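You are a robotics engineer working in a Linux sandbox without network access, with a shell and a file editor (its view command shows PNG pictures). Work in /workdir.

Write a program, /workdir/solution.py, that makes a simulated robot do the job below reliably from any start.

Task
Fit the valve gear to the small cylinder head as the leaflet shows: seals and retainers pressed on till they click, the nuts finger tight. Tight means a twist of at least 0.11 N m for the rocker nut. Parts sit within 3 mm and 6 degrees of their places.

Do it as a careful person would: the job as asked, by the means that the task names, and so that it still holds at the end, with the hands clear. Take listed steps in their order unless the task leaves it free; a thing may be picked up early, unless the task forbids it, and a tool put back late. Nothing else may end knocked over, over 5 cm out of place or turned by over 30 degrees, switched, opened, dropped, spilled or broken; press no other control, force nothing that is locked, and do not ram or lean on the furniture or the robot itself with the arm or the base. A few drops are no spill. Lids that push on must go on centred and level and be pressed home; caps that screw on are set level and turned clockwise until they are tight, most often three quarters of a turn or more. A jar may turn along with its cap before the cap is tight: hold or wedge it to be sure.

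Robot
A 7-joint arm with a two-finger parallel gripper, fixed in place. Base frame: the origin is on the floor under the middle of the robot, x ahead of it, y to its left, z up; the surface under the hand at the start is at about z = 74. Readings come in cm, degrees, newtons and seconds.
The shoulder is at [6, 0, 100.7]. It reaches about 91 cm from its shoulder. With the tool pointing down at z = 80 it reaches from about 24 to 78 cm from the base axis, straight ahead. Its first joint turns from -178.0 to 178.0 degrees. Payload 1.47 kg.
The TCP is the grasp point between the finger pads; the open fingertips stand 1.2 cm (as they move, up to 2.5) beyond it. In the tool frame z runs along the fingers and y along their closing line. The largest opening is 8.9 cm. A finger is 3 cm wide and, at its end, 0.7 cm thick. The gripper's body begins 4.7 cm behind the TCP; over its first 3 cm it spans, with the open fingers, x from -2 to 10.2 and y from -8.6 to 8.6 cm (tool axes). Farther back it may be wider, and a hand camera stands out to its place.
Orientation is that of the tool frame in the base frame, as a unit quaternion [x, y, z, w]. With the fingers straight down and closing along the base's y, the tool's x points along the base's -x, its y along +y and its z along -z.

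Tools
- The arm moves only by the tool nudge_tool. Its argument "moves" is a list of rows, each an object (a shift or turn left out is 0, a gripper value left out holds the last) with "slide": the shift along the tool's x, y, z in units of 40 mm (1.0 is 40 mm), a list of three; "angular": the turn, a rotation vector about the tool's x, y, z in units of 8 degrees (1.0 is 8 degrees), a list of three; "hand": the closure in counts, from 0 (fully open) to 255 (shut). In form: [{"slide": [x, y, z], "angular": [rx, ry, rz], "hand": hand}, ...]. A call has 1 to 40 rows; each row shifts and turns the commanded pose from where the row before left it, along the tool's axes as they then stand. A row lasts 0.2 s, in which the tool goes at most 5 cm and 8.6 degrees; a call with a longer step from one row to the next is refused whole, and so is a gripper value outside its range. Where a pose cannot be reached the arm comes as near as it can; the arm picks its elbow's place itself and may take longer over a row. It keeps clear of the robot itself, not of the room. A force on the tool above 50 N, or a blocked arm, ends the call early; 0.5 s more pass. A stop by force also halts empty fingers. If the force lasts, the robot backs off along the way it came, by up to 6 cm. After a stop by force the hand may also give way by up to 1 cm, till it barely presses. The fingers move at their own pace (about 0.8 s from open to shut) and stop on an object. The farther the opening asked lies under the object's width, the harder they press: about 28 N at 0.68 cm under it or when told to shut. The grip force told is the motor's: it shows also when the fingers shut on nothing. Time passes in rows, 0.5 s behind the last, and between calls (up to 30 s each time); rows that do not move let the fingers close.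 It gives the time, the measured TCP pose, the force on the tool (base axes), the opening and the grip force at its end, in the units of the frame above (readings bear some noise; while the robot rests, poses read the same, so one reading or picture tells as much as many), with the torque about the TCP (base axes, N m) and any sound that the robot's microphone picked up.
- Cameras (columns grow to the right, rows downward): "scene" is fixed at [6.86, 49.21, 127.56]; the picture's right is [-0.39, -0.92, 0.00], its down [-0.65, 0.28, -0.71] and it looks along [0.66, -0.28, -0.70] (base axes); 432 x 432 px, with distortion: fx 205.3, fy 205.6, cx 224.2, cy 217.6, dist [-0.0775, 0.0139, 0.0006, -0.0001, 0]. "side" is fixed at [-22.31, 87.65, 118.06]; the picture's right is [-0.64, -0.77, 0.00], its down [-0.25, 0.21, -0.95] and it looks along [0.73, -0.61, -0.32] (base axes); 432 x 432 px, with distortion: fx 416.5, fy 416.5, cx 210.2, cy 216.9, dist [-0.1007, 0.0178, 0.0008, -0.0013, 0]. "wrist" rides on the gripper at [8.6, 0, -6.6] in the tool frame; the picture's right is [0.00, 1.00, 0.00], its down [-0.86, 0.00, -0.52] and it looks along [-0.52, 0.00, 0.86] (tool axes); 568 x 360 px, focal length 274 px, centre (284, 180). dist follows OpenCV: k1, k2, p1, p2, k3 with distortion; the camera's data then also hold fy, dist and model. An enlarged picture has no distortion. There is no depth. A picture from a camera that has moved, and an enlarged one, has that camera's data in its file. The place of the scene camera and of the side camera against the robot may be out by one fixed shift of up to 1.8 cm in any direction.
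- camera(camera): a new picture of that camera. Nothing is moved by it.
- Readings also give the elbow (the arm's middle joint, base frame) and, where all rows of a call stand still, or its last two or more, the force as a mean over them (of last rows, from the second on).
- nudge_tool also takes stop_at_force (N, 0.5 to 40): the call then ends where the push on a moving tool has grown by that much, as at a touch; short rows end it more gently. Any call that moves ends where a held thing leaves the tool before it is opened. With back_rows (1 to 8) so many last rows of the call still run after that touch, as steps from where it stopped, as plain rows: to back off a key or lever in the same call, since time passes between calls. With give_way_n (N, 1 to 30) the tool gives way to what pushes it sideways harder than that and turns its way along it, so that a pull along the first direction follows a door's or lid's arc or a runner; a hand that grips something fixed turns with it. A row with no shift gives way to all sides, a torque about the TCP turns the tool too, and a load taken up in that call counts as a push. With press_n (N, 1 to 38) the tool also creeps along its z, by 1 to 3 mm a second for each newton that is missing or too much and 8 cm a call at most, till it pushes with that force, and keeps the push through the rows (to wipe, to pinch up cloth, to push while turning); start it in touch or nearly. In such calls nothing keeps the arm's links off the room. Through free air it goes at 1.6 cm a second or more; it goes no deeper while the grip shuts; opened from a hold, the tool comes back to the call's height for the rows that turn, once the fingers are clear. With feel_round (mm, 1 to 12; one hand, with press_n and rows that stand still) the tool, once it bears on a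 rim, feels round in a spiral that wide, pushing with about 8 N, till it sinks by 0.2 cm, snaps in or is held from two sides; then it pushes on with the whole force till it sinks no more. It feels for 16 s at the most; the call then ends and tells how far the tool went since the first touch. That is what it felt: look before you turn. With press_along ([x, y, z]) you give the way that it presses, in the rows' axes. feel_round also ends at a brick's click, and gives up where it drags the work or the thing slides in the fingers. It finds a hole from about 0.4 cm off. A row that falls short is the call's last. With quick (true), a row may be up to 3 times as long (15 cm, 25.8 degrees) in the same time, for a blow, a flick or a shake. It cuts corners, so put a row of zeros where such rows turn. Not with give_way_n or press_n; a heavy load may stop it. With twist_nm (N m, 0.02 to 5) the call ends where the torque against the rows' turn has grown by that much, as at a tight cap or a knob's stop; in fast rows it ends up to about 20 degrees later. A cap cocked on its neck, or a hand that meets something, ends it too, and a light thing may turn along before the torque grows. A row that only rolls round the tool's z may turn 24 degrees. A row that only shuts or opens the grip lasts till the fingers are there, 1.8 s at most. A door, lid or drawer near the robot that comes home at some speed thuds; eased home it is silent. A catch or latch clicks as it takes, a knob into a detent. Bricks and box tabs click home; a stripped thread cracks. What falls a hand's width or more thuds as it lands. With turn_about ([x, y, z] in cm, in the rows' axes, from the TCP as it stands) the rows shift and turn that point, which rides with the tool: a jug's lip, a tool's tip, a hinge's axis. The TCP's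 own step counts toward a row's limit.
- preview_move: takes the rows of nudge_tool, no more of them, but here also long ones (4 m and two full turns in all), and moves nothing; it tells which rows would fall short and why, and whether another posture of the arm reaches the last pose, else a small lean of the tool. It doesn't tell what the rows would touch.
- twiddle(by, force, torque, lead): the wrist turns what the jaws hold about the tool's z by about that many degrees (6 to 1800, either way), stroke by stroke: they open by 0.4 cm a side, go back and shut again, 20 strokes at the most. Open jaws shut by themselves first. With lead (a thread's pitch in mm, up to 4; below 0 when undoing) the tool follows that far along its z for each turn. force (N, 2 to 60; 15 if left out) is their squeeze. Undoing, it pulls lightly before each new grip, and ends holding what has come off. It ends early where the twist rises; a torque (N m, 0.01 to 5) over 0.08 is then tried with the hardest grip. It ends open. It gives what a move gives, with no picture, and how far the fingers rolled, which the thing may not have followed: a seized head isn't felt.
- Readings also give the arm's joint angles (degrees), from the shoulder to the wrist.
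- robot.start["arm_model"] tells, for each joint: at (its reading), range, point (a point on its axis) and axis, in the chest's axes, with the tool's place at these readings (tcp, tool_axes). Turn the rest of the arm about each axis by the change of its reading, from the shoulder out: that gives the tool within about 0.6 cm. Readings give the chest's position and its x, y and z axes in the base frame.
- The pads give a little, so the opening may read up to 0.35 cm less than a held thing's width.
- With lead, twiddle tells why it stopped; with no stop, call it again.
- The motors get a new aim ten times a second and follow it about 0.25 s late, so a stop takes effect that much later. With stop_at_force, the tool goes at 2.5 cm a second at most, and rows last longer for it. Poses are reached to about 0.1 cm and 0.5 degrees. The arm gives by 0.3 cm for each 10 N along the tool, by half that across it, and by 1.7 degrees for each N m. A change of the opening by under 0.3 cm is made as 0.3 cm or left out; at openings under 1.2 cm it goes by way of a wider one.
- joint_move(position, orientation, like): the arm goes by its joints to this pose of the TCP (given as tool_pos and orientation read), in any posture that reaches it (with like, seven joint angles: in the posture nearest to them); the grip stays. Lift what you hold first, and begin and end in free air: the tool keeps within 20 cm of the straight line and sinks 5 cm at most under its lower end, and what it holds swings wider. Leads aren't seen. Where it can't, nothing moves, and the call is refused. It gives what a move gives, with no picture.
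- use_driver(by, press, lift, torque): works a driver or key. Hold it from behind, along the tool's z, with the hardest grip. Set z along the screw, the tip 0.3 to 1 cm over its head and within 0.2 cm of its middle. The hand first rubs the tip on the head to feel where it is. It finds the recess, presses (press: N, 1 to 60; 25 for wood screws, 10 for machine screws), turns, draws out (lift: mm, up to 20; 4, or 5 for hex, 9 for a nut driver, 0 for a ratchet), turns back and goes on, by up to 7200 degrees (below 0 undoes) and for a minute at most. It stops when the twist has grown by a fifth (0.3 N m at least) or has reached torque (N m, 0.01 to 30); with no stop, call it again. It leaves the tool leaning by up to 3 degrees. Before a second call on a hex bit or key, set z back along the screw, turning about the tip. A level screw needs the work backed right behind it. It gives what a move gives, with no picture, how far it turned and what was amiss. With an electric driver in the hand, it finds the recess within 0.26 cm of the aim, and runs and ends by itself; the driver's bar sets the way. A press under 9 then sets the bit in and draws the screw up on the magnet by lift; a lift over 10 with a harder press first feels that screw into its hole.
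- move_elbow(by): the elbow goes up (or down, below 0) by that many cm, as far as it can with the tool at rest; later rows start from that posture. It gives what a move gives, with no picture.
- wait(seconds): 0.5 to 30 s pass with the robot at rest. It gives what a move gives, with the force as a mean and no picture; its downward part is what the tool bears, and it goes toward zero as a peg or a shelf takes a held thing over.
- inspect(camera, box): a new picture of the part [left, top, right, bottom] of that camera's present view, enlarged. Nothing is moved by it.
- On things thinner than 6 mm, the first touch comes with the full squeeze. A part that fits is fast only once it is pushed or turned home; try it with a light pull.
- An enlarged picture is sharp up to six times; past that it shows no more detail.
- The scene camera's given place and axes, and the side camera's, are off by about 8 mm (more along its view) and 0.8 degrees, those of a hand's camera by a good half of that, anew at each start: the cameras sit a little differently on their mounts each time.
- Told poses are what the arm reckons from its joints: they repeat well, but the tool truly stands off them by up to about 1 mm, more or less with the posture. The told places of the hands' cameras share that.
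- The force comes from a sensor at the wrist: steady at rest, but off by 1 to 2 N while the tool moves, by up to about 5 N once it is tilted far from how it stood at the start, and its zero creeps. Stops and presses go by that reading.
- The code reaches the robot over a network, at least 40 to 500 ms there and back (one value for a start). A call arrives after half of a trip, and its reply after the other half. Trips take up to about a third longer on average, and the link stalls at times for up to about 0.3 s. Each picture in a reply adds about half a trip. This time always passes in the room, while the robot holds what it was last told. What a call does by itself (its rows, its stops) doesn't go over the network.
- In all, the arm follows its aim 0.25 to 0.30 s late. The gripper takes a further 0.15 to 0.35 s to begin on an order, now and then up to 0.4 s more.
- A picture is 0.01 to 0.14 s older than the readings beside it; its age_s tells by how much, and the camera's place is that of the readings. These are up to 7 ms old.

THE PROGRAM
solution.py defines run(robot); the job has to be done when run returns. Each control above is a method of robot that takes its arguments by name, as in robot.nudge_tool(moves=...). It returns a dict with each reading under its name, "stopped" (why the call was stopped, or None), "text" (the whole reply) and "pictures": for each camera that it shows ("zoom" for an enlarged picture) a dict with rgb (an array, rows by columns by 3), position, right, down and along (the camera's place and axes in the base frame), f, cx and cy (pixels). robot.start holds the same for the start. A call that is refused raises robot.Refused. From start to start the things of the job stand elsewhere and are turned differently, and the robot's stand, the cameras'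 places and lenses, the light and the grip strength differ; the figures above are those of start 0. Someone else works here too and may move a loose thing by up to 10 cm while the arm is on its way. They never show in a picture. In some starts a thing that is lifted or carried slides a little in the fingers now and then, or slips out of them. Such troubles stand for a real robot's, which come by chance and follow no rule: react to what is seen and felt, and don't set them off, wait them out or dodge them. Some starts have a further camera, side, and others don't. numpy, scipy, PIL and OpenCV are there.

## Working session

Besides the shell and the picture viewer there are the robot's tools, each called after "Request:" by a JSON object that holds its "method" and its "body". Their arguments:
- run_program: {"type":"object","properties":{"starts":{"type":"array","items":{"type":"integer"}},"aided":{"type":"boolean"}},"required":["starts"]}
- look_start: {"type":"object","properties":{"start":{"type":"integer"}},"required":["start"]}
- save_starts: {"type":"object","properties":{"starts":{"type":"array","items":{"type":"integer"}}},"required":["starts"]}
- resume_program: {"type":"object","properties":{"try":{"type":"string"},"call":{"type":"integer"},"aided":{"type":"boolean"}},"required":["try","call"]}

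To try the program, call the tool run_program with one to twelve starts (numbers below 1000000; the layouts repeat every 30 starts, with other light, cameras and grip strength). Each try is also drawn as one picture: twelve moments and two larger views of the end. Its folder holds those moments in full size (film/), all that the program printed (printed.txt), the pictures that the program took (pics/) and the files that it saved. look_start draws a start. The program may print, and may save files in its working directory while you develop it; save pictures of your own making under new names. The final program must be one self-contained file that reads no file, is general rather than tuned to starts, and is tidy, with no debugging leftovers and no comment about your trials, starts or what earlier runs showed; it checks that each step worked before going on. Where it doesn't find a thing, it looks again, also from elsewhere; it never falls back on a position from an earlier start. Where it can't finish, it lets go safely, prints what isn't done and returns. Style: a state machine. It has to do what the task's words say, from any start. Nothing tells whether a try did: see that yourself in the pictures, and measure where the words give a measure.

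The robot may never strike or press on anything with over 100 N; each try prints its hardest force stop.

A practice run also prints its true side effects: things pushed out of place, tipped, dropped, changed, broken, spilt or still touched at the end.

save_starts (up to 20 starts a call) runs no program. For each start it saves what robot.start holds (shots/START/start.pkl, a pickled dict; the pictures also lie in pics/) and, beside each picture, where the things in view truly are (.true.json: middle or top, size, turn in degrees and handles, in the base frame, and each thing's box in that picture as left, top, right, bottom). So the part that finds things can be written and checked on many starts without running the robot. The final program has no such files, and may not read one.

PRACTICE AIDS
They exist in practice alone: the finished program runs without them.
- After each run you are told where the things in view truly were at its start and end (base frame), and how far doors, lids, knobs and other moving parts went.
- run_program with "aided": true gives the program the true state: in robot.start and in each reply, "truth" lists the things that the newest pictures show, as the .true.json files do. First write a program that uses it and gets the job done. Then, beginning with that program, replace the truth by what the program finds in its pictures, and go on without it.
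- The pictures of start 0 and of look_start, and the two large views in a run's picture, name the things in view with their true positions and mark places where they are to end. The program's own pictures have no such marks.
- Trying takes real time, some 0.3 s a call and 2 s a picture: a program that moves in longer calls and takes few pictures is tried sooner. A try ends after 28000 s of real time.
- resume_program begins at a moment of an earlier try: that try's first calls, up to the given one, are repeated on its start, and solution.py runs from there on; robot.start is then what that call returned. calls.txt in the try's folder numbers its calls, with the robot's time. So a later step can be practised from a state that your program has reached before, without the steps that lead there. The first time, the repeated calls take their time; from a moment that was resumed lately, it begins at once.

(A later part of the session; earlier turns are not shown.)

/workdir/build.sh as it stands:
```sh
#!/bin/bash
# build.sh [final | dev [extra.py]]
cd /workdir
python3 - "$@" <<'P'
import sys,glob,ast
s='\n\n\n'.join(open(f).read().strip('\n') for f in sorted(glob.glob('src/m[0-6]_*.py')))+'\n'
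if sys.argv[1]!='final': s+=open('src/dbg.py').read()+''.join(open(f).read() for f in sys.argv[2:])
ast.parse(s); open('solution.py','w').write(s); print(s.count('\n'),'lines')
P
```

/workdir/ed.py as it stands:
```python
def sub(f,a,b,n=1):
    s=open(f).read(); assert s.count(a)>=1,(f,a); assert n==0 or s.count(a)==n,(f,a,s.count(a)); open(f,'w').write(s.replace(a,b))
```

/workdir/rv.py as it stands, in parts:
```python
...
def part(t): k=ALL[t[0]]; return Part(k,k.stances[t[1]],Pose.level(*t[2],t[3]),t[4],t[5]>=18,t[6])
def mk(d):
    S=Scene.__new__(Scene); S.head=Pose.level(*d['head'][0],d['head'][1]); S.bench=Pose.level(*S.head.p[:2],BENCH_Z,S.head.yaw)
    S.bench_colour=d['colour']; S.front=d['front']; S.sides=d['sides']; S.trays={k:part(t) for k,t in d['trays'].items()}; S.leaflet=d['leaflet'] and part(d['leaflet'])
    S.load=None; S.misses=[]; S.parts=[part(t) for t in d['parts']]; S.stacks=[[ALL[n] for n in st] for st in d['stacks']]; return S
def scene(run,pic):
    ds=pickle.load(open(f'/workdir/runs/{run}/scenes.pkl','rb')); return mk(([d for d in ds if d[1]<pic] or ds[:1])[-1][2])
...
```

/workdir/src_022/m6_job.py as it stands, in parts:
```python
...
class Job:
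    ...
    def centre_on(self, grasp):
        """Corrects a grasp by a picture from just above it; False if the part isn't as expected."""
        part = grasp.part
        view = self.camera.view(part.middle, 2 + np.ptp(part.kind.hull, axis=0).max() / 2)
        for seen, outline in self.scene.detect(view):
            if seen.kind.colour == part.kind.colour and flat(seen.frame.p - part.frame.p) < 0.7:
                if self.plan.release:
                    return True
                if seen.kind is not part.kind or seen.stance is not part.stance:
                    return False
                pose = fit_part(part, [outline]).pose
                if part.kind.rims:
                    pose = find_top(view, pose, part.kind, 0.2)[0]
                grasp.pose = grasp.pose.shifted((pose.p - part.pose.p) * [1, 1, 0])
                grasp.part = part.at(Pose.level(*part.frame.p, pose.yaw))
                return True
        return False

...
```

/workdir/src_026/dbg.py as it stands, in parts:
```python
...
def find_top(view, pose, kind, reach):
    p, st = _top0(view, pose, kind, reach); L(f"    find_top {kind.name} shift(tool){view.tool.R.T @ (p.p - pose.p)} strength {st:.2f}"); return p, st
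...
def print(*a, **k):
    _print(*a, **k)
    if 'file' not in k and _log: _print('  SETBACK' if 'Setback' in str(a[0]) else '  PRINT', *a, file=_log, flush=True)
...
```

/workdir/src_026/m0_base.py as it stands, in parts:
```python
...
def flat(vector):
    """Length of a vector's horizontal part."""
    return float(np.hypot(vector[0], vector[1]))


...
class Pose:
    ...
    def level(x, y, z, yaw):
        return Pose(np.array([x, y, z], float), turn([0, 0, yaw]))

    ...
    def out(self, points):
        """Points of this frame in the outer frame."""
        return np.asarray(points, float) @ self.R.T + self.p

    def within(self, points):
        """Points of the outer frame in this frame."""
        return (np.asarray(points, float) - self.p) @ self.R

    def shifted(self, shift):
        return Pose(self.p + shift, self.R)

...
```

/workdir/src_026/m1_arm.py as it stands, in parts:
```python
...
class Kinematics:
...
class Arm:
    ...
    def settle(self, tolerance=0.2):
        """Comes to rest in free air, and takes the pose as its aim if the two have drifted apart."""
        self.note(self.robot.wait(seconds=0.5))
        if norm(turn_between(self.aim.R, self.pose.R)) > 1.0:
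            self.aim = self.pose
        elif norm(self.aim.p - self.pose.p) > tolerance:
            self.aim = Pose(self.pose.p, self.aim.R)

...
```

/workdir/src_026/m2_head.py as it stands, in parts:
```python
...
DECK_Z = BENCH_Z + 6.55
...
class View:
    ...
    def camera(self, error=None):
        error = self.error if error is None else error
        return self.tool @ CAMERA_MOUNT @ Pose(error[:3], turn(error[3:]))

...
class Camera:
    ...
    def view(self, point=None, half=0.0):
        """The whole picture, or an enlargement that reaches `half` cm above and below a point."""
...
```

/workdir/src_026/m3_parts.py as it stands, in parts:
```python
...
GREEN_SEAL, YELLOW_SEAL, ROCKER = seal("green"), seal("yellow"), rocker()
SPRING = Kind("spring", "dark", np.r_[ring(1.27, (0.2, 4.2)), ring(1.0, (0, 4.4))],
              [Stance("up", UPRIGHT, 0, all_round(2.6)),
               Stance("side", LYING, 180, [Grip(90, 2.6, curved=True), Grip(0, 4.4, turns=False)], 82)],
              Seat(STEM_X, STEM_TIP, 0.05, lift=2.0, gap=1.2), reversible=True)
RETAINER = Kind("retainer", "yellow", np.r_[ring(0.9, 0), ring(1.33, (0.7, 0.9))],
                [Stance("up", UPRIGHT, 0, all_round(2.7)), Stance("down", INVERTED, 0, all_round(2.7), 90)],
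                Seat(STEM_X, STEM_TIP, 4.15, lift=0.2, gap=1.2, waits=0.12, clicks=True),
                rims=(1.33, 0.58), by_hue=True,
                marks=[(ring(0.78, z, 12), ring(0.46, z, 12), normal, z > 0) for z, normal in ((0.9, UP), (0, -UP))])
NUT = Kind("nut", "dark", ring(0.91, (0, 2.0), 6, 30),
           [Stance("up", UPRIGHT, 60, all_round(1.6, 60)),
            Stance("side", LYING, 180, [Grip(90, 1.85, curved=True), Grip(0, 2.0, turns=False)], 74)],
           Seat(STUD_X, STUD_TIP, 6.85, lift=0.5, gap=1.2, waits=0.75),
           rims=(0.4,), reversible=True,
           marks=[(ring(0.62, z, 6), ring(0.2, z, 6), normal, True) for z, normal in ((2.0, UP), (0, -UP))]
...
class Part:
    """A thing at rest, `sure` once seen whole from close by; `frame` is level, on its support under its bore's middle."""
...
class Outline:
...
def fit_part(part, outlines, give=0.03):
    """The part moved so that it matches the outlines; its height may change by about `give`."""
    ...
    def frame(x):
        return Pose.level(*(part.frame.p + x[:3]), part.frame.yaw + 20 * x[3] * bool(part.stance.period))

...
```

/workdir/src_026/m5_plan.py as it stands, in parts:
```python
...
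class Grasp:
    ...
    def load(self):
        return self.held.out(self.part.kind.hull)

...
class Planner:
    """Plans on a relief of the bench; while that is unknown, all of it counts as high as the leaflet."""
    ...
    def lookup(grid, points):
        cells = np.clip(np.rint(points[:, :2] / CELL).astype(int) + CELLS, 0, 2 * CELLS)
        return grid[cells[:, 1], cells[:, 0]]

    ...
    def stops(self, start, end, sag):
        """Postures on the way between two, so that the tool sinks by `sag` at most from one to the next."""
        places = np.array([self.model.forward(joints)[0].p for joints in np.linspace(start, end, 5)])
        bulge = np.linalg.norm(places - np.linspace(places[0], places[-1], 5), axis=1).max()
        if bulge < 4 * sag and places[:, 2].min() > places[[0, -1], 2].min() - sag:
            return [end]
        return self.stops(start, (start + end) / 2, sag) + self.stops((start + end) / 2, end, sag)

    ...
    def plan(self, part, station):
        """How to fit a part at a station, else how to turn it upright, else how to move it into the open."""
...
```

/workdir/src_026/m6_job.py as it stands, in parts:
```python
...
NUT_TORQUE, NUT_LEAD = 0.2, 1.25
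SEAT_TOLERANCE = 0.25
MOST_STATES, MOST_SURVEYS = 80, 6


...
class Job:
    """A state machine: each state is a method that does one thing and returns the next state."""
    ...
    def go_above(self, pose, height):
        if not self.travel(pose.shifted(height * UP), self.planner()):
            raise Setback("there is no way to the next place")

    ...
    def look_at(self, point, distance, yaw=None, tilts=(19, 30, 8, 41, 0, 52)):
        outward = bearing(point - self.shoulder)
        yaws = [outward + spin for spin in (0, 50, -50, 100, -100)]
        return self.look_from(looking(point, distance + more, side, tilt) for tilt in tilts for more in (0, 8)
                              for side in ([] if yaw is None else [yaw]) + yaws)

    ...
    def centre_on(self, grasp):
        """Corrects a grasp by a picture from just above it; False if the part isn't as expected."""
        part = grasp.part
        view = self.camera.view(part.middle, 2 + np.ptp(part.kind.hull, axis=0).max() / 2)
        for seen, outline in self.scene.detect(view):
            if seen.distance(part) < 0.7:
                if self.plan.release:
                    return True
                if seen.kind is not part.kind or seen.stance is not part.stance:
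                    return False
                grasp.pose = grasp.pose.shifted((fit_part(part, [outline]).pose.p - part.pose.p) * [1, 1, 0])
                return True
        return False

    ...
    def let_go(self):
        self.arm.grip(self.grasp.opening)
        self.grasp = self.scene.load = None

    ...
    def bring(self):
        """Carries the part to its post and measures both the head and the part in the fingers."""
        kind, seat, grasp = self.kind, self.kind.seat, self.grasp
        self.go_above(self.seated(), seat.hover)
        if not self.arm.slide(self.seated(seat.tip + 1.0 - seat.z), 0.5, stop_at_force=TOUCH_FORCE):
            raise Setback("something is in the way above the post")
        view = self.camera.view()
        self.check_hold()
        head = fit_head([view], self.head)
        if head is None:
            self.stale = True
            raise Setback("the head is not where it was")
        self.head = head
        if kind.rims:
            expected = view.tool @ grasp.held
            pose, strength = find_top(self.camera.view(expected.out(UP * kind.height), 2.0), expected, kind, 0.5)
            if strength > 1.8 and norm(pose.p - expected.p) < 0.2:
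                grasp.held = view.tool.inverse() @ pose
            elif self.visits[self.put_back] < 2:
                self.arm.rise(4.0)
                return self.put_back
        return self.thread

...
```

```bash
cd /workdir && export OMP_NUM_THREADS=1 OPENBLAS_NUM_THREADS=1; python3 - <<'E'
from ed import sub
sub('src/m5_plan.py','''        """Postures on the way between two, so that the tool sinks by `sag` at most from one to the next."""
''','''        """Postures on the way between two; from one to the next the tool sinks by `sag` at most and turns little."""
''')
sub('src/m5_plan.py','''        if bulge < 4 * sag and places[:, 2].min() > places[[0, -1], 2].min() - sag:
''','''        dip = places[[0, -1], 2].min() - places[:, 2].min()
        if max(dip, bulge / 4, np.abs(end - start).max() / 100) < sag:
''')
sub('src/m6_job.py','''                grasp.pose = grasp.pose.shifted((fit_part(part, [outline]).pose.p - part.pose.p) * [1, 1, 0])
                return True
''','''                pose = fit_part(part, [outline]).pose
                if part.kind.rims:
                    top, strength = find_top(view, pose, part.kind, 0.6)
                    pose = top if strength > CLEAR_RIM else pose
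                grasp.pose = grasp.pose.shifted((pose.p - part.pose.p) * [1, 1, 0])
                return True
''')
sub('src/m6_job.py','strength > 1.8 and','strength > CLEAR_RIM and')
sub('src/m6_job.py','SEAT_TOLERANCE = 0.25\n','SEAT_TOLERANCE = 0.25\nCLEAR_RIM = 1.8\n')
E
cat > t_deck.py <<'E'
from rv import *
LAY=pickle.load(open('layouts.pkl','rb')); rng=np.random.default_rng(int(sys.argv[1]))
order=[GREEN_SEAL,SPRING,RETAINER,ROCKER,NUT]
for ki,kind in enumerate(order):
    res=[]
    while len(res)<14:
        lay=int(rng.integers(30)); S=mk(LAY[lay]); K=Kinematics(pickle.load(open(f'shots/{lay}/start.pkl','rb')))
        S.parts=[p for p in S.parts if p.kind in order[ki+1:]]
        n=rng.integers(4); S.stacks=[order[:ki+(i<n)] for i in range(4)]
        st=kind.stances[1] if kind is SPRING else kind.stances[rng.integers(len(kind.stances))]
        P=Planner(K,S); 
        for _ in range(200):
            q=Part(kind,st,Pose.level(*S.head.out([rng.uniform(-5.3,5.3),rng.uniform(-12,12),0]),rng.uniform(-180,180)),.03,True)
            pts=np.concatenate([q.hull+(q.middle-q.hull)*f for f in (.15,.4,.7,1)])
            if P.lookup(P.fine,pts).max()<DECK_Z+.3: break
        else: continue
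        S.parts.append(q); t=time.time(); pl=Planner(K,S,q).plan(q,int(n))
        res.append(pl is not None); print(kind.name[:6],st.name,S.head.within(q.frame.p)[:2].round(0),pl and pl.grasp.tilt,end=' | ')
    print('\n==',kind.name,np.mean(res),flush=True)
E
timeout 500 python3 t_deck.py 1 > /tmp/a.txt & timeout 500 python3 t_deck.py 2 > /tmp/b.txt; wait; cat /tmp/a.txt; grep == /tmp/b.txt
```

```text
green  side [-4. 11.] 0 | green  down [ 3. -2.] -20 | green  side [-1. -7.] None | green  side [-2. -0.] None | green  up [ 0. -5.] None | green  side [-5.  1.] 20 | green  down [4. 2.] None | green  side [0. 0.] None | green  down [ 3. -7.] 50 | green  side [4. 9.] -20 | green  side [ 3. 11.] -20 | green  down [ 4. -2.] -20 | green  down [4. 8.] -20 | green  down [-3.  6.] None | 
== green seal 0.5714285714285714
spring side [-3. -6.] None | spring side [3. 6.] None | spring side [ 5. -2.] 0 | spring side [-4.  6.] None | spring side [5. 3.] 20 | spring side [-1.  0.] None | spring side [ 5. -5.] 0 | spring side [-2. 12.] 50 | spring side [-1.  6.] None | spring side [5. 1.] 0 | spring side [ 5. -8.] -20 | spring side [ 2. -5.] 0 | spring side [3. 4.] None | spring side [-5. -2.] 50 | 
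== spring 0.5714285714285714
retain up [ -5. -10.] 0 | retain up [-4. 11.] 0 | retain down [-5. 11.] 55 | retain down [-2.  6.] None | retain down [-5. -7.] 50 | retain down [-5. -3.] 55 | retain up [-3. -0.] None | retain up [5. 5.] 35 | retain up [ 3. 12.] 0 | retain up [-4. -1.] None | retain down [-0. -5.] None | retain down [5. 4.] 0 | retain down [-2. 11.] 0 | retain down [5. 5.] 0 | 
== retainer 0.7142857142857143
rocker down [  5. -12.] 10 | rocker side [ 3. -5.] None | rocker side [-4.  6.] None | rocker down [ 5. 12.] 0 | rocker side [4. 6.] -20 | rocker side [-3.  5.] None | rocker down [-2. 12.] 0 | rocker down [4. 9.] 0 | rocker up [-5. -7.] 10 | rocker up [ 4. 10.] 20 | rocker side [3. 5.] 0 | rocker up [ -5. -11.] 0 | rocker side [4. 9.] -25 | rocker side [3. 7.] 0 | 
== rocker arm 0.7857142857142857
nut up [1. 6.] None | nut side [5. 5.] None | nut up [  5. -11.] 0 | nut up [ -5. -12.] 0 | nut up [ 3. -1.] None | nut side [2. 6.] None | nut up [  4. -12.] -20 | nut side [4. 0.] None | nut up [ -0. -11.] None | nut side [  5. -12.] 0 | nut side [0. 5.] None | nut side [4. 6.] None | nut side [-4.  0.] None | nut up [-1.  5.] None | 
== nut 0.2857142857142857
== green seal 0.9285714285714286
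== spring 0.8571428571428571
== retainer 0.42857142857142855
== rocker arm 0.8571428571428571
== nut 0.2857142857142857
```

```bash
cd /workdir && cat > src/x.py <<'E'
TIME_CAP = 900
_T = {}
def STOP(job, state):
    return _T.get('end')
def _choose(self):
    if not _T:
        _T['k'] = [YELLOW_SEAL, SPRING, RETAINER, ROCKER, NUT]; _T['rng'] = np.random.default_rng(int(abs(self.head.p[0] * 100 + self.head.p[1] * 7)))
    while _T['k']:
        kind = _T['k'].pop(0)
        parts = [p for p in self.scene.parts if p.kind is kind and flat(p.frame.p - self.shoulder) < 70]
        if parts:
            self.part, self.in_the_way = min(parts, key=lambda p: flat(p.frame.p - self.head.p)), True
            return self.examine
    for x, y, yaw in ((0, -6, 0), (0, 6, 0), (0, -6, 60), (0, 6, -60)):
        point = self.head.out([x, y, 0])
        if self.look_at(point, 30, self.head.yaw + yaw): self.camera.view(point, 8)
    if self.look_at(self.head.p, 40, self.head.yaw): self.camera.view(self.head.p, 12)
    _T['end'] = True
    return self.choose
def _drop(self):
    g, r = self.grasp, _T['rng']
    pose = Pose(self.head.out([r.uniform(-4, 4), r.uniform(-11, 11), 13.5]), g.pose.R)
    self.go_above(pose, 0); self.let_go(); self.arm.settle()
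    return self.choose
_choose.__name__ = 'choose'; _drop.__name__ = 'set_down'
Job.choose = _choose; Job.set_down = _drop
E
./build.sh dev src/x.py
```

```text
1840 lines
```

Request:
{"method": "run_program", "body": {"starts": [95,96,101,102,104,107,109,111], "aided": true}}

```text
start 95: the program ran to its end; ended at 173 s after 131 calls; force stops 0; side effects: none; picture: runs/028_start95/film.png
truly, at the start (base frame, cm): checking spring middle [42.8, 9.2, 76.2], turned 128.0 degrees; rocker arm middle [44.0, -44.1, 74.8], turned -174.0 degrees; checking spring middle [69.6, 23.3, 76.2], turned 137.0 degrees; rocker arm middle [40.6, -14.1, 75.6], turned 102.0 degrees; checking spring middle [58.3, 55.4, 76.2], turned 112.0 degrees; rocker arm middle [67.4, -28.6, 74.8], turned 120.0 degrees; checking spring middle [44.9, 35.7, 77.0], turned -67.0 degrees; rocker arm middle [51.3, -26.6, 75.6], turned -81.0 degrees; stem seal middle [37.3, 42.9, 74.7], turned -111.0 degrees; spring retainer middle [50.0, 41.1, 75.8], turned -90.0 degrees; rocker nut middle [64.5, -7.5, 74.8], turned -80.0 degrees; stem seal middle [37.9, 29.6, 74.7], turned 149.0 degrees; spring retainer middle [50.0, 35.7, 75.8], turned -90.0 degrees; rocker nut middle [44.9, 14.2, 74.8], turned 122.0 degrees; stem seal middle [54.9, 39.1, 75.5], turned -162.0 degrees; spring retainer middle [50.0, 30.3, 75.8], turned -90.0 degrees
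truly, at the end (base frame, cm): checking spring middle [57.8, 11.6, 82.8], turned 119.0 degrees; rocker arm middle [44.0, -44.1, 74.8], turned -174.0 degrees; checking spring middle [69.6, 23.3, 76.2], turned 137.0 degrees; rocker arm middle [51.4, 9.3, 81.6], turned 19.0 degrees; checking spring middle [58.3, 55.4, 76.2], turned 112.0 degrees; rocker arm middle [67.4, -28.6, 74.8], turned 120.0 degrees; checking spring middle [44.9, 35.7, 77.0], turned -67.0 degrees; rocker arm middle [51.3, -26.6, 75.6], turned -81.0 degrees; stem seal middle [37.3, 42.9, 74.7], turned -111.0 degrees; spring retainer middle [50.0, 41.1, 75.8], turned -90.0 degrees; rocker nut middle [64.5, -7.5, 74.8], turned -80.0 degrees; stem seal middle [58.8, 16.0, 81.3], turned 147.0 degrees; spring retainer middle [50.0, 35.7, 75.8], turned -90.0 degrees; rocker nut middle [58.9, 8.8, 81.4], turned 154.0 degrees; stem seal middle [54.9, 39.1, 75.5], turned -162.0 degrees; spring retainer middle [50.0, 30.3, 75.8], turned -90.0 degrees
END left 20 calls 127 pics 29 t 172.6

start 96: the program ran to its end; ended at 265 s after 152 calls; force stops 0; side effects: none; picture: runs/028_start96/film.png
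truly, at the start (base frame, cm): checking spring middle [31.6, 56.5, 76.2], turned 123.0 degrees; rocker arm middle [76.0, 19.3, 74.8], turned 61.0 degrees; checking spring middle [9.2, 49.6, 77.0], turned 141.0 degrees; rocker arm middle [65.8, -6.3, 74.8], turned 58.0 degrees; checking spring middle [14.4, 68.5, 76.2], turned -64.0 degrees; rocker arm middle [58.3, 12.0, 75.6], turned 154.0 degrees; checking spring middle [31.8, 21.7, 76.2], turned 42.0 degrees; rocker arm middle [61.8, 3.5, 75.6], turned -34.0 degrees; stem seal middle [1.8, 62.8, 74.7], turned 133.0 degrees; spring retainer middle [11.7, 55.1, 75.8], turned -40.0 degrees; rocker nut middle [70.6, -0.4, 74.8], turned 58.0 degrees; stem seal middle [14.4, 57.6, 75.5], turned 141.0 degrees; spring retainer middle [15.9, 51.7, 75.8], turned -40.0 degrees; rocker nut middle [45.3, 16.5, 74.8], turned -24.0 degrees; stem seal middle [25.6, 32.8, 74.7], turned 174.0 degrees; spring retainer middle [20.0, 48.2, 75.8], turned -40.0 degrees
truly, at the end (base frame, cm): checking spring middle [31.6, 56.5, 76.2], turned 123.0 degrees; rocker arm middle [76.0, 19.3, 74.8], turned 61.0 degrees; checking spring middle [9.2, 49.6, 77.0], turned 141.0 degrees; rocker arm middle [65.8, -6.3, 74.8], turned 58.0 degrees; checking spring middle [14.4, 68.5, 76.2], turned -64.0 degrees; rocker arm middle [39.4, 40.0, 81.4], turned 152.0 degrees; checking spring middle [34.4, 39.7, 82.8], turned 27.0 degrees; rocker arm middle [61.8, 3.5, 75.6], turned -34.0 degrees; stem seal middle [1.8, 62.8, 74.7], turned 133.0 degrees; spring retainer middle [11.7, 55.1, 75.8], turned -40.0 degrees; rocker nut middle [70.6, -0.4, 74.8], turned 58.0 degrees; stem seal middle [14.5, 57.6, 75.5], turned 141.0 degrees; spring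 retainer middle [15.9, 51.6, 75.8], turned -40.0 degrees; rocker nut middle [45.3, 16.5, 74.8], turned -24.0 degrees; stem seal middle [47.0, 32.8, 81.6], turned 168.0 degrees; spring retainer middle [20.0, 48.2, 75.8], turned -40.0 degrees
END left 20 calls 146 pics 31 t 264.4

start 101: the program ran to its end; ended at 197 s after 133 calls; force stops 0; side effects: none; picture: runs/028_start101/film.png
truly, at the start (base frame, cm): checking spring middle [47.8, 28.1, 76.2], turned -147.0 degrees; rocker arm middle [77.4, -34.0, 74.8], turned -74.0 degrees; checking spring middle [50.0, 17.0, 76.2], turned 6.0 degrees; rocker arm middle [52.8, -10.2, 74.8], turned -166.0 degrees; checking spring middle [67.6, 17.9, 77.0], turned 94.0 degrees; rocker arm middle [61.3, -34.6, 75.6], turned -108.0 degrees; checking spring middle [61.4, 28.6, 76.2], turned -23.0 degrees; rocker arm middle [44.9, -42.3, 74.8], turned 156.0 degrees; stem seal middle [48.0, -4.2, 74.7], turned -43.0 degrees; spring retainer middle [63.1, 19.7, 75.8], turned -91.0 degrees; rocker nut middle [51.0, -18.2, 74.8], turned 79.0 degrees; stem seal middle [48.3, -8.0, 74.7], turned -44.0 degrees; spring retainer middle [63.0, 14.3, 75.8], turned -91.0 degrees; rocker nut middle [46.9, -15.8, 74.8], turned -60.0 degrees; stem seal middle [48.6, -27.5, 74.7], turned 149.0 degrees; spring retainer middle [62.9, 8.9, 75.8], turned -91.0 degrees
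truly, at the end (base frame, cm): checking spring middle [47.8, 28.1, 76.2], turned -147.0 degrees; rocker arm middle [77.4, -34.0, 74.8], turned -74.0 degrees; checking spring middle [50.0, 17.0, 76.2], turned 6.0 degrees; rocker arm middle [77.2, 10.4, 74.8], turned -150.0 degrees; checking spring middle [62.9, -8.7, 81.9], turned 59.0 degrees; rocker arm middle [61.3, -34.6, 75.6], turned -109.0 degrees; checking spring middle [61.4, 28.6, 76.2], turned -23.0 degrees; rocker arm middle [44.9, -42.3, 74.8], turned 156.0 degrees; stem seal middle [48.0, -4.2, 74.7], turned -43.0 degrees; spring retainer middle [63.1, 19.7, 75.8], turned -91.0 degrees; rocker nut middle [63.2, -21.8, 81.6], turned 89.0 degrees; stem seal middle [64.5, -34.1, 75.5], turned 22.0 degrees; spring retainer middle [63.0, 14.3, 75.8], turned -91.0 degrees; rocker nut middle [46.9, -15.8, 74.8], turned -60.0 degrees; stem seal middle [48.6, -27.5, 74.7], turned 149.0 degrees; spring retainer middle [62.9, 8.9, 75.8], turned -91.0 degrees
END left 20 calls 133 pics 32 t 196.1

start 102: the program ran to its end; ended at 195 s after 132 calls; force stops 0; side effects: none; picture: runs/028_start102/film.png
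truly, at the start (base frame, cm): checking spring middle [34.5, 65.4, 76.2], turned 104.0 degrees; rocker arm middle [82.7, 14.5, 74.8], turned -49.0 degrees; checking spring middle [13.0, 47.5, 76.2], turned -48.0 degrees; rocker arm middle [75.5, 21.9, 74.8], turned 100.0 degrees; checking spring middle [16.1, 53.3, 76.2], turned -153.0 degrees; rocker arm middle [69.4, -10.5, 74.8], turned 29.0 degrees; checking spring middle [21.3, 37.5, 76.2], turned 116.0 degrees; rocker arm middle [54.5, 9.9, 74.8], turned 21.0 degrees; stem seal middle [27.4, 60.2, 74.7], turned -158.0 degrees; spring retainer middle [27.5, 50.3, 75.8], turned -45.0 degrees; rocker nut middle [62.5, -3.3, 74.8], turned -180.0 degrees; stem seal middle [52.9, 49.3, 74.7], turned 103.0 degrees; spring retainer middle [31.3, 46.5, 75.8], turned -45.0 degrees; rocker nut middle [80.2, 3.4, 75.6], turned -49.0 degrees; stem seal middle [25.3, 46.0, 75.5], turned -90.0 degrees; spring retainer middle [35.2, 42.6, 75.8], turned -45.0 degrees
truly, at the end (base frame, cm): checking spring middle [34.5, 65.4, 76.2], turned 104.0 degrees; rocker arm middle [82.7, 14.5, 74.8], turned -49.0 degrees; checking spring middle [13.0, 47.5, 76.2], turned -48.0 degrees; rocker arm middle [75.5, 21.9, 74.8], turned 100.0 degrees; checking spring middle [16.1, 53.3, 76.2], turned -153.0 degrees; rocker arm middle [69.4, -10.5, 74.8], turned 29.0 degrees; checking spring middle [43.9, 41.3, 76.3], turned -168.0 degrees; rocker arm middle [56.9, 33.3, 81.4], turned 31.0 degrees; stem seal middle [27.4, 60.2, 74.7], turned -158.0 degrees; spring retainer middle [27.5, 50.3, 75.8], turned -45.0 degrees; rocker nut middle [62.5, -3.3, 74.8], turned -180.0 degrees; stem seal middle [62.2, 24.4, 81.4], turned 125.0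 degrees; spring retainer middle [31.3, 46.4, 75.8], turned -45.0 degrees; rocker nut middle [80.2, 3.4, 75.6], turned -49.0 degrees; stem seal middle [25.3, 45.9, 75.5], turned -90.0 degrees; spring retainer middle [35.1, 42.6, 75.8], turned -45.0 degrees
END left 20 calls 132 pics 30 t 194.3

start 104: the program ran to its end; ended at 181 s after 116 calls; force stops 0; side effects: none; picture: runs/028_start104/film.png
truly, at the start (base frame, cm): checking spring middle [3.0, 59.7, 76.2], turned -148.0 degrees; rocker arm middle [35.2, 24.2, 74.8], turned 123.0 degrees; checking spring middle [22.6, 54.6, 77.0], turned 57.0 degrees; rocker arm middle [57.1, 19.9, 75.6], turned 125.0 degrees; checking spring middle [23.9, 29.4, 76.2], turned 49.0 degrees; rocker arm middle [64.4, -6.6, 74.8], turned -113.0 degrees; checking spring middle [10.9, 40.6, 76.2], turned 15.0 degrees; rocker arm middle [70.8, 5.3, 75.2], turned -113.0 degrees; stem seal middle [33.2, 56.1, 74.7], turned -22.0 degrees; spring retainer middle [13.4, 57.3, 75.8], turned -45.0 degrees; rocker nut middle [65.2, 25.7, 74.8], turned 9.0 degrees; stem seal middle [16.8, 48.4, 75.5], turned 160.0 degrees; spring retainer middle [17.2, 53.5, 75.8], turned -45.0 degrees; rocker nut middle [49.8, 41.0, 74.8], turned -136.0 degrees; stem seal middle [29.8, 58.3, 74.7], turned -121.0 degrees; spring retainer middle [21.0, 49.7, 75.8], turned -45.0 degrees
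truly, at the end (base frame, cm): checking spring middle [3.0, 59.7, 76.2], turned -148.0 degrees; rocker arm middle [60.7, 43.1, 74.8], turned -144.0 degrees; checking spring middle [22.6, 54.6, 77.0], turned 57.0 degrees; rocker arm middle [57.1, 19.9, 75.6], turned 125.0 degrees; checking spring middle [52.0, 38.6, 75.3], turned -90.0 degrees; rocker arm middle [64.4, -6.6, 74.8], turned -113.0 degrees; checking spring middle [10.9, 40.6, 76.2], turned 15.0 degrees; rocker arm middle [70.8, 5.3, 75.2], turned -113.0 degrees; stem seal middle [33.2, 56.1, 74.7], turned -22.0 degrees; spring retainer middle [13.4, 57.3, 75.8], turned -45.0 degrees; rocker nut middle [65.2, 25.7, 74.8], turned 9.0 degrees; stem seal middle [16.8, 48.4, 75.5], turned 160.0 degrees; spring retainer middle [17.2, 53.5, 75.8], turned -45.0 degrees; rocker nut middle [49.7, 41.2, 74.8], turned 63.0 degrees; stem seal middle [47.0, 35.6, 81.4], turned 85.0 degrees; spring retainer middle [21.0, 49.7, 75.8], turned -45.0 degrees
END left 20 calls 116 pics 28 t 180.3

start 107: the program ran to its end; ended at 145 s after 115 calls; force stops 0; side effects: none; picture: runs/028_start107/film.png
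truly, at the start (base frame, cm): checking spring middle [62.7, 50.9, 76.2], turned -99.0 degrees; rocker arm middle [44.9, 2.3, 74.8], turned -116.0 degrees; checking spring middle [59.6, 29.6, 77.0], turned 34.0 degrees; rocker arm middle [70.6, -16.7, 74.8], turned 14.0 degrees; checking spring middle [44.9, 22.4, 76.2], turned -65.0 degrees; rocker arm middle [61.4, -14.1, 75.7], turned -25.0 degrees; checking spring middle [48.5, 12.0, 76.2], turned 88.0 degrees; rocker arm middle [74.7, -26.2, 74.8], turned 33.0 degrees; stem seal middle [49.2, 40.0, 75.5], turned 78.0 degrees; spring retainer middle [55.0, 46.1, 75.8], turned -90.0 degrees; rocker nut middle [44.6, -38.2, 74.8], turned -8.0 degrees; stem seal middle [72.5, 47.1, 74.7], turned -123.0 degrees; spring retainer middle [55.0, 40.7, 75.8], turned -90.0 degrees; rocker nut middle [41.6, -24.7, 74.8], turned 160.0 degrees; stem seal middle [48.6, 55.7, 74.7], turned 82.0 degrees; spring retainer middle [55.0, 35.3, 75.8], turned -90.0 degrees
truly, at the end (base frame, cm): checking spring middle [62.7, 50.9, 76.2], turned -99.0 degrees; rocker arm middle [60.7, 4.1, 81.9], turned -151.0 degrees; checking spring middle [59.6, 29.6, 77.0], turned 34.0 degrees; rocker arm middle [70.6, -16.7, 74.8], turned 14.0 degrees; checking spring middle [59.0, 8.9, 82.8], turned -74.0 degrees; rocker arm middle [61.4, -14.1, 75.7], turned -25.0 degrees; checking spring middle [61.1, 6.0, 88.3], turned 124.0 degrees; rocker arm middle [74.7, -26.2, 74.8], turned 33.0 degrees; stem seal middle [49.2, 40.0, 75.5], turned 78.0 degrees; spring retainer middle [55.0, 46.1, 75.8], turned -90.0 degrees; rocker nut middle [44.6, -38.2, 74.8], turned -8.0 degrees; stem seal middle [72.5, 47.1, 74.7], turned -123.0 degrees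; spring retainer middle [55.0, 40.7, 75.8], turned -90.0 degrees; rocker nut middle [41.6, -24.7, 74.8], turned 160.0 degrees; stem seal middle [48.6, 55.7, 74.7], turned 82.0 degrees; spring retainer middle [55.0, 35.3, 75.8], turned -90.0 degrees
END left 20 calls 115 pics 28 t 144.7

start 109: the program ran to its end; ended at 183 s after 130 calls; force stops 0; side effects: none; picture: runs/028_start109/film.png
truly, at the start (base frame, cm): checking spring middle [17.0, 43.9, 76.2], turned -107.0 degrees; rocker arm middle [65.3, 37.8, 74.8], turned 106.0 degrees; checking spring middle [15.5, 79.4, 76.2], turned 35.0 degrees; rocker arm middle [62.0, 9.6, 75.6], turned 85.0 degrees; checking spring middle [14.3, 55.2, 77.0], turned -81.0 degrees; rocker arm middle [64.7, 27.4, 75.3], turned -42.0 degrees; checking spring middle [21.4, 40.0, 76.2], turned 122.0 degrees; rocker arm middle [77.6, 28.4, 74.8], turned -119.0 degrees; stem seal middle [19.9, 66.1, 75.5], turned -47.0 degrees; spring retainer middle [13.4, 64.4, 75.8], turned -45.0 degrees; rocker nut middle [47.1, 12.8, 74.8], turned -79.0 degrees; stem seal middle [33.1, 61.7, 74.7], turned -156.0 degrees; spring retainer middle [17.2, 60.6, 75.8], turned -45.0 degrees; rocker nut middle [28.3, 32.8, 74.8], turned -159.0 degrees; stem seal middle [39.3, 20.5, 74.7], turned -147.0 degrees; spring retainer middle [21.0, 56.8, 75.8], turned -45.0 degrees
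truly, at the end (base frame, cm): checking spring middle [17.0, 43.9, 76.2], turned -107.0 degrees; rocker arm middle [39.4, 41.7, 83.7], turned 60.0 degrees; checking spring middle [15.5, 79.4, 76.2], turned 35.0 degrees; rocker arm middle [62.0, 9.6, 75.6], turned 85.0 degrees; checking spring middle [14.3, 55.1, 77.0], turned -81.0 degrees; rocker arm middle [64.7, 27.4, 75.3], turned -42.0 degrees; checking spring middle [33.9, 48.6, 83.0], turned 107.0 degrees; rocker arm middle [77.6, 28.4, 74.8], turned -119.0 degrees; stem seal middle [19.9, 66.1, 75.5], turned -47.0 degrees; spring retainer middle [13.4, 64.4, 75.8], turned -45.0 degrees; rocker nut middle [47.1, 12.8, 74.8], turned -79.0 degrees; stem seal middle [47.8, 38.8, 81.3], turned -168.0 degrees; spring retainer middle [17.2, 60.6, 75.8], turned -45.0 degrees; rocker nut middle [41.0, 40.6, 81.4], turned -105.0 degrees; stem seal middle [39.3, 20.5, 74.7], turned -147.0 degrees; spring retainer middle [21.0, 56.8, 75.8], turned -45.0 degrees
END left 20 calls 130 pics 30 t 182.8

start 111: the program ran to its end; ended at 178 s after 129 calls; force stops 0; side effects: none; picture: runs/028_start111/film.png
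truly, at the start (base frame, cm): checking spring middle [60.2, 32.5, 76.2], turned 124.0 degrees; rocker arm middle [69.4, -57.7, 74.8], turned 110.0 degrees; checking spring middle [44.1, 18.2, 76.2], turned 90.0 degrees; rocker arm middle [45.9, -24.1, 74.8], turned -44.0 degrees; checking spring middle [56.0, 27.8, 76.2], turned -91.0 degrees; rocker arm middle [54.2, -51.7, 75.6], turned -177.0 degrees; checking spring middle [75.9, 1.3, 76.2], turned -116.0 degrees; rocker arm middle [66.1, -35.5, 75.2], turned -27.0 degrees; stem seal middle [43.2, -6.1, 74.7], turned -146.0 degrees; spring retainer middle [55.0, 21.1, 75.8], turned -90.0 degrees; rocker nut middle [43.1, -33.0, 74.8], turned -80.0 degrees; stem seal middle [47.3, -14.4, 74.7], turned -35.0 degrees; spring retainer middle [55.0, 15.7, 75.8], turned -90.0 degrees; rocker nut middle [49.6, -33.6, 75.6], turned -62.0 degrees; stem seal middle [73.9, 19.2, 74.7], turned -48.0 degrees; spring retainer middle [55.0, 10.3, 75.8], turned -90.0 degrees
truly, at the end (base frame, cm): checking spring middle [60.2, 32.5, 76.2], turned 124.0 degrees; rocker arm middle [69.4, -57.7, 74.8], turned 110.0 degrees; checking spring middle [44.1, 18.2, 76.2], turned 90.0 degrees; rocker arm middle [63.2, -33.9, 75.8], turned -156.0 degrees; checking spring middle [56.0, 27.8, 76.2], turned -91.0 degrees; rocker arm middle [54.2, -51.7, 75.6], turned -177.0 degrees; checking spring middle [59.3, -22.0, 84.0], turned -116.0 degrees; rocker arm middle [66.8, -36.0, 75.0], turned -97.0 degrees; stem seal middle [43.2, -6.1, 74.7], turned -146.0 degrees; spring retainer middle [55.0, 21.1, 75.8], turned -90.0 degrees; rocker nut middle [43.1, -33.0, 74.8], turned -80.0 degrees; stem seal middle [58.3, -20.5, 81.3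], turned -19.0 degrees; spring retainer middle [55.0, 15.7, 75.8], turned -90.0 degrees; rocker nut middle [49.6, -33.6, 75.6], turned -51.0 degrees; stem seal middle [73.9, 19.2, 74.7], turned -48.0 degrees; spring retainer middle [55.0, 10.3, 75.8], turned -90.0 degrees
END left 20 calls 129 pics 29 t 177.6
```

```bash
cd /workdir; ls; wc -l src/*.py; cat build.sh
```

```text
ba.py
ba2.py
build.sh
cal0.pkl
cals.pkl
devlib.py
dv.py
ed.py
exp.py
gba.py
gba2.py
gba3.py
gobs.pkl
grid.py
layouts.pkl
lg.sh
mk_layouts.py
montage.py
ov.py
ov2.py
pics
runs
rv.py
shots
sim.py
sm.py
solution.py
src
src_022
src_023
src_026
start0
stats.py
stats2.py
sv.py
t_carry.py
t_cen.py
t_chroma.py
t_close.py
t_close2.py
t_closefit.py
t_cover.py
t_dbg.py
t_dead.py
t_deck.py
t_dims.py
t_head.py
t_leaf.py
t_leaf2.py
t_list.py
t_masks.py
t_mv.py
t_noway.py
t_off.py
t_off2.py
t_one.py
t_ortho.py
t_ph.py
t_plan.py
t_resurv.py
t_scene.py
t_side.py
t_slips.py
t_spr.py
t_surv.py
t_v.py
tb.py
v
   44 src/collect.py
   91 src/dbg.py
  104 src/m0_base.py
  140 src/m1_arm.py
  195 src/m2_head.py
  302 src/m3_parts.py
  187 src/m4_scene.py
  319 src/m5_plan.py
  469 src/m6_job.py
   26 src/x.py
 1877 total
#!/bin/bash
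# build.sh [final | dev [extra.py]]
cd /workdir
python3 - "$@" <<'P'
import sys,glob,ast
s='\n\n\n'.join(open(f).read().strip('\n') for f in sorted(glob.glob('src/m[0-6]_*.py')))+'\n'
if sys.argv[1]!='final': s+=open('src/dbg.py').read()+''.join(open(f).read() for f in sys.argv[2:])
ast.parse(s); open('solution.py','w').write(s); print(s.count('\n'),'lines')
P
```

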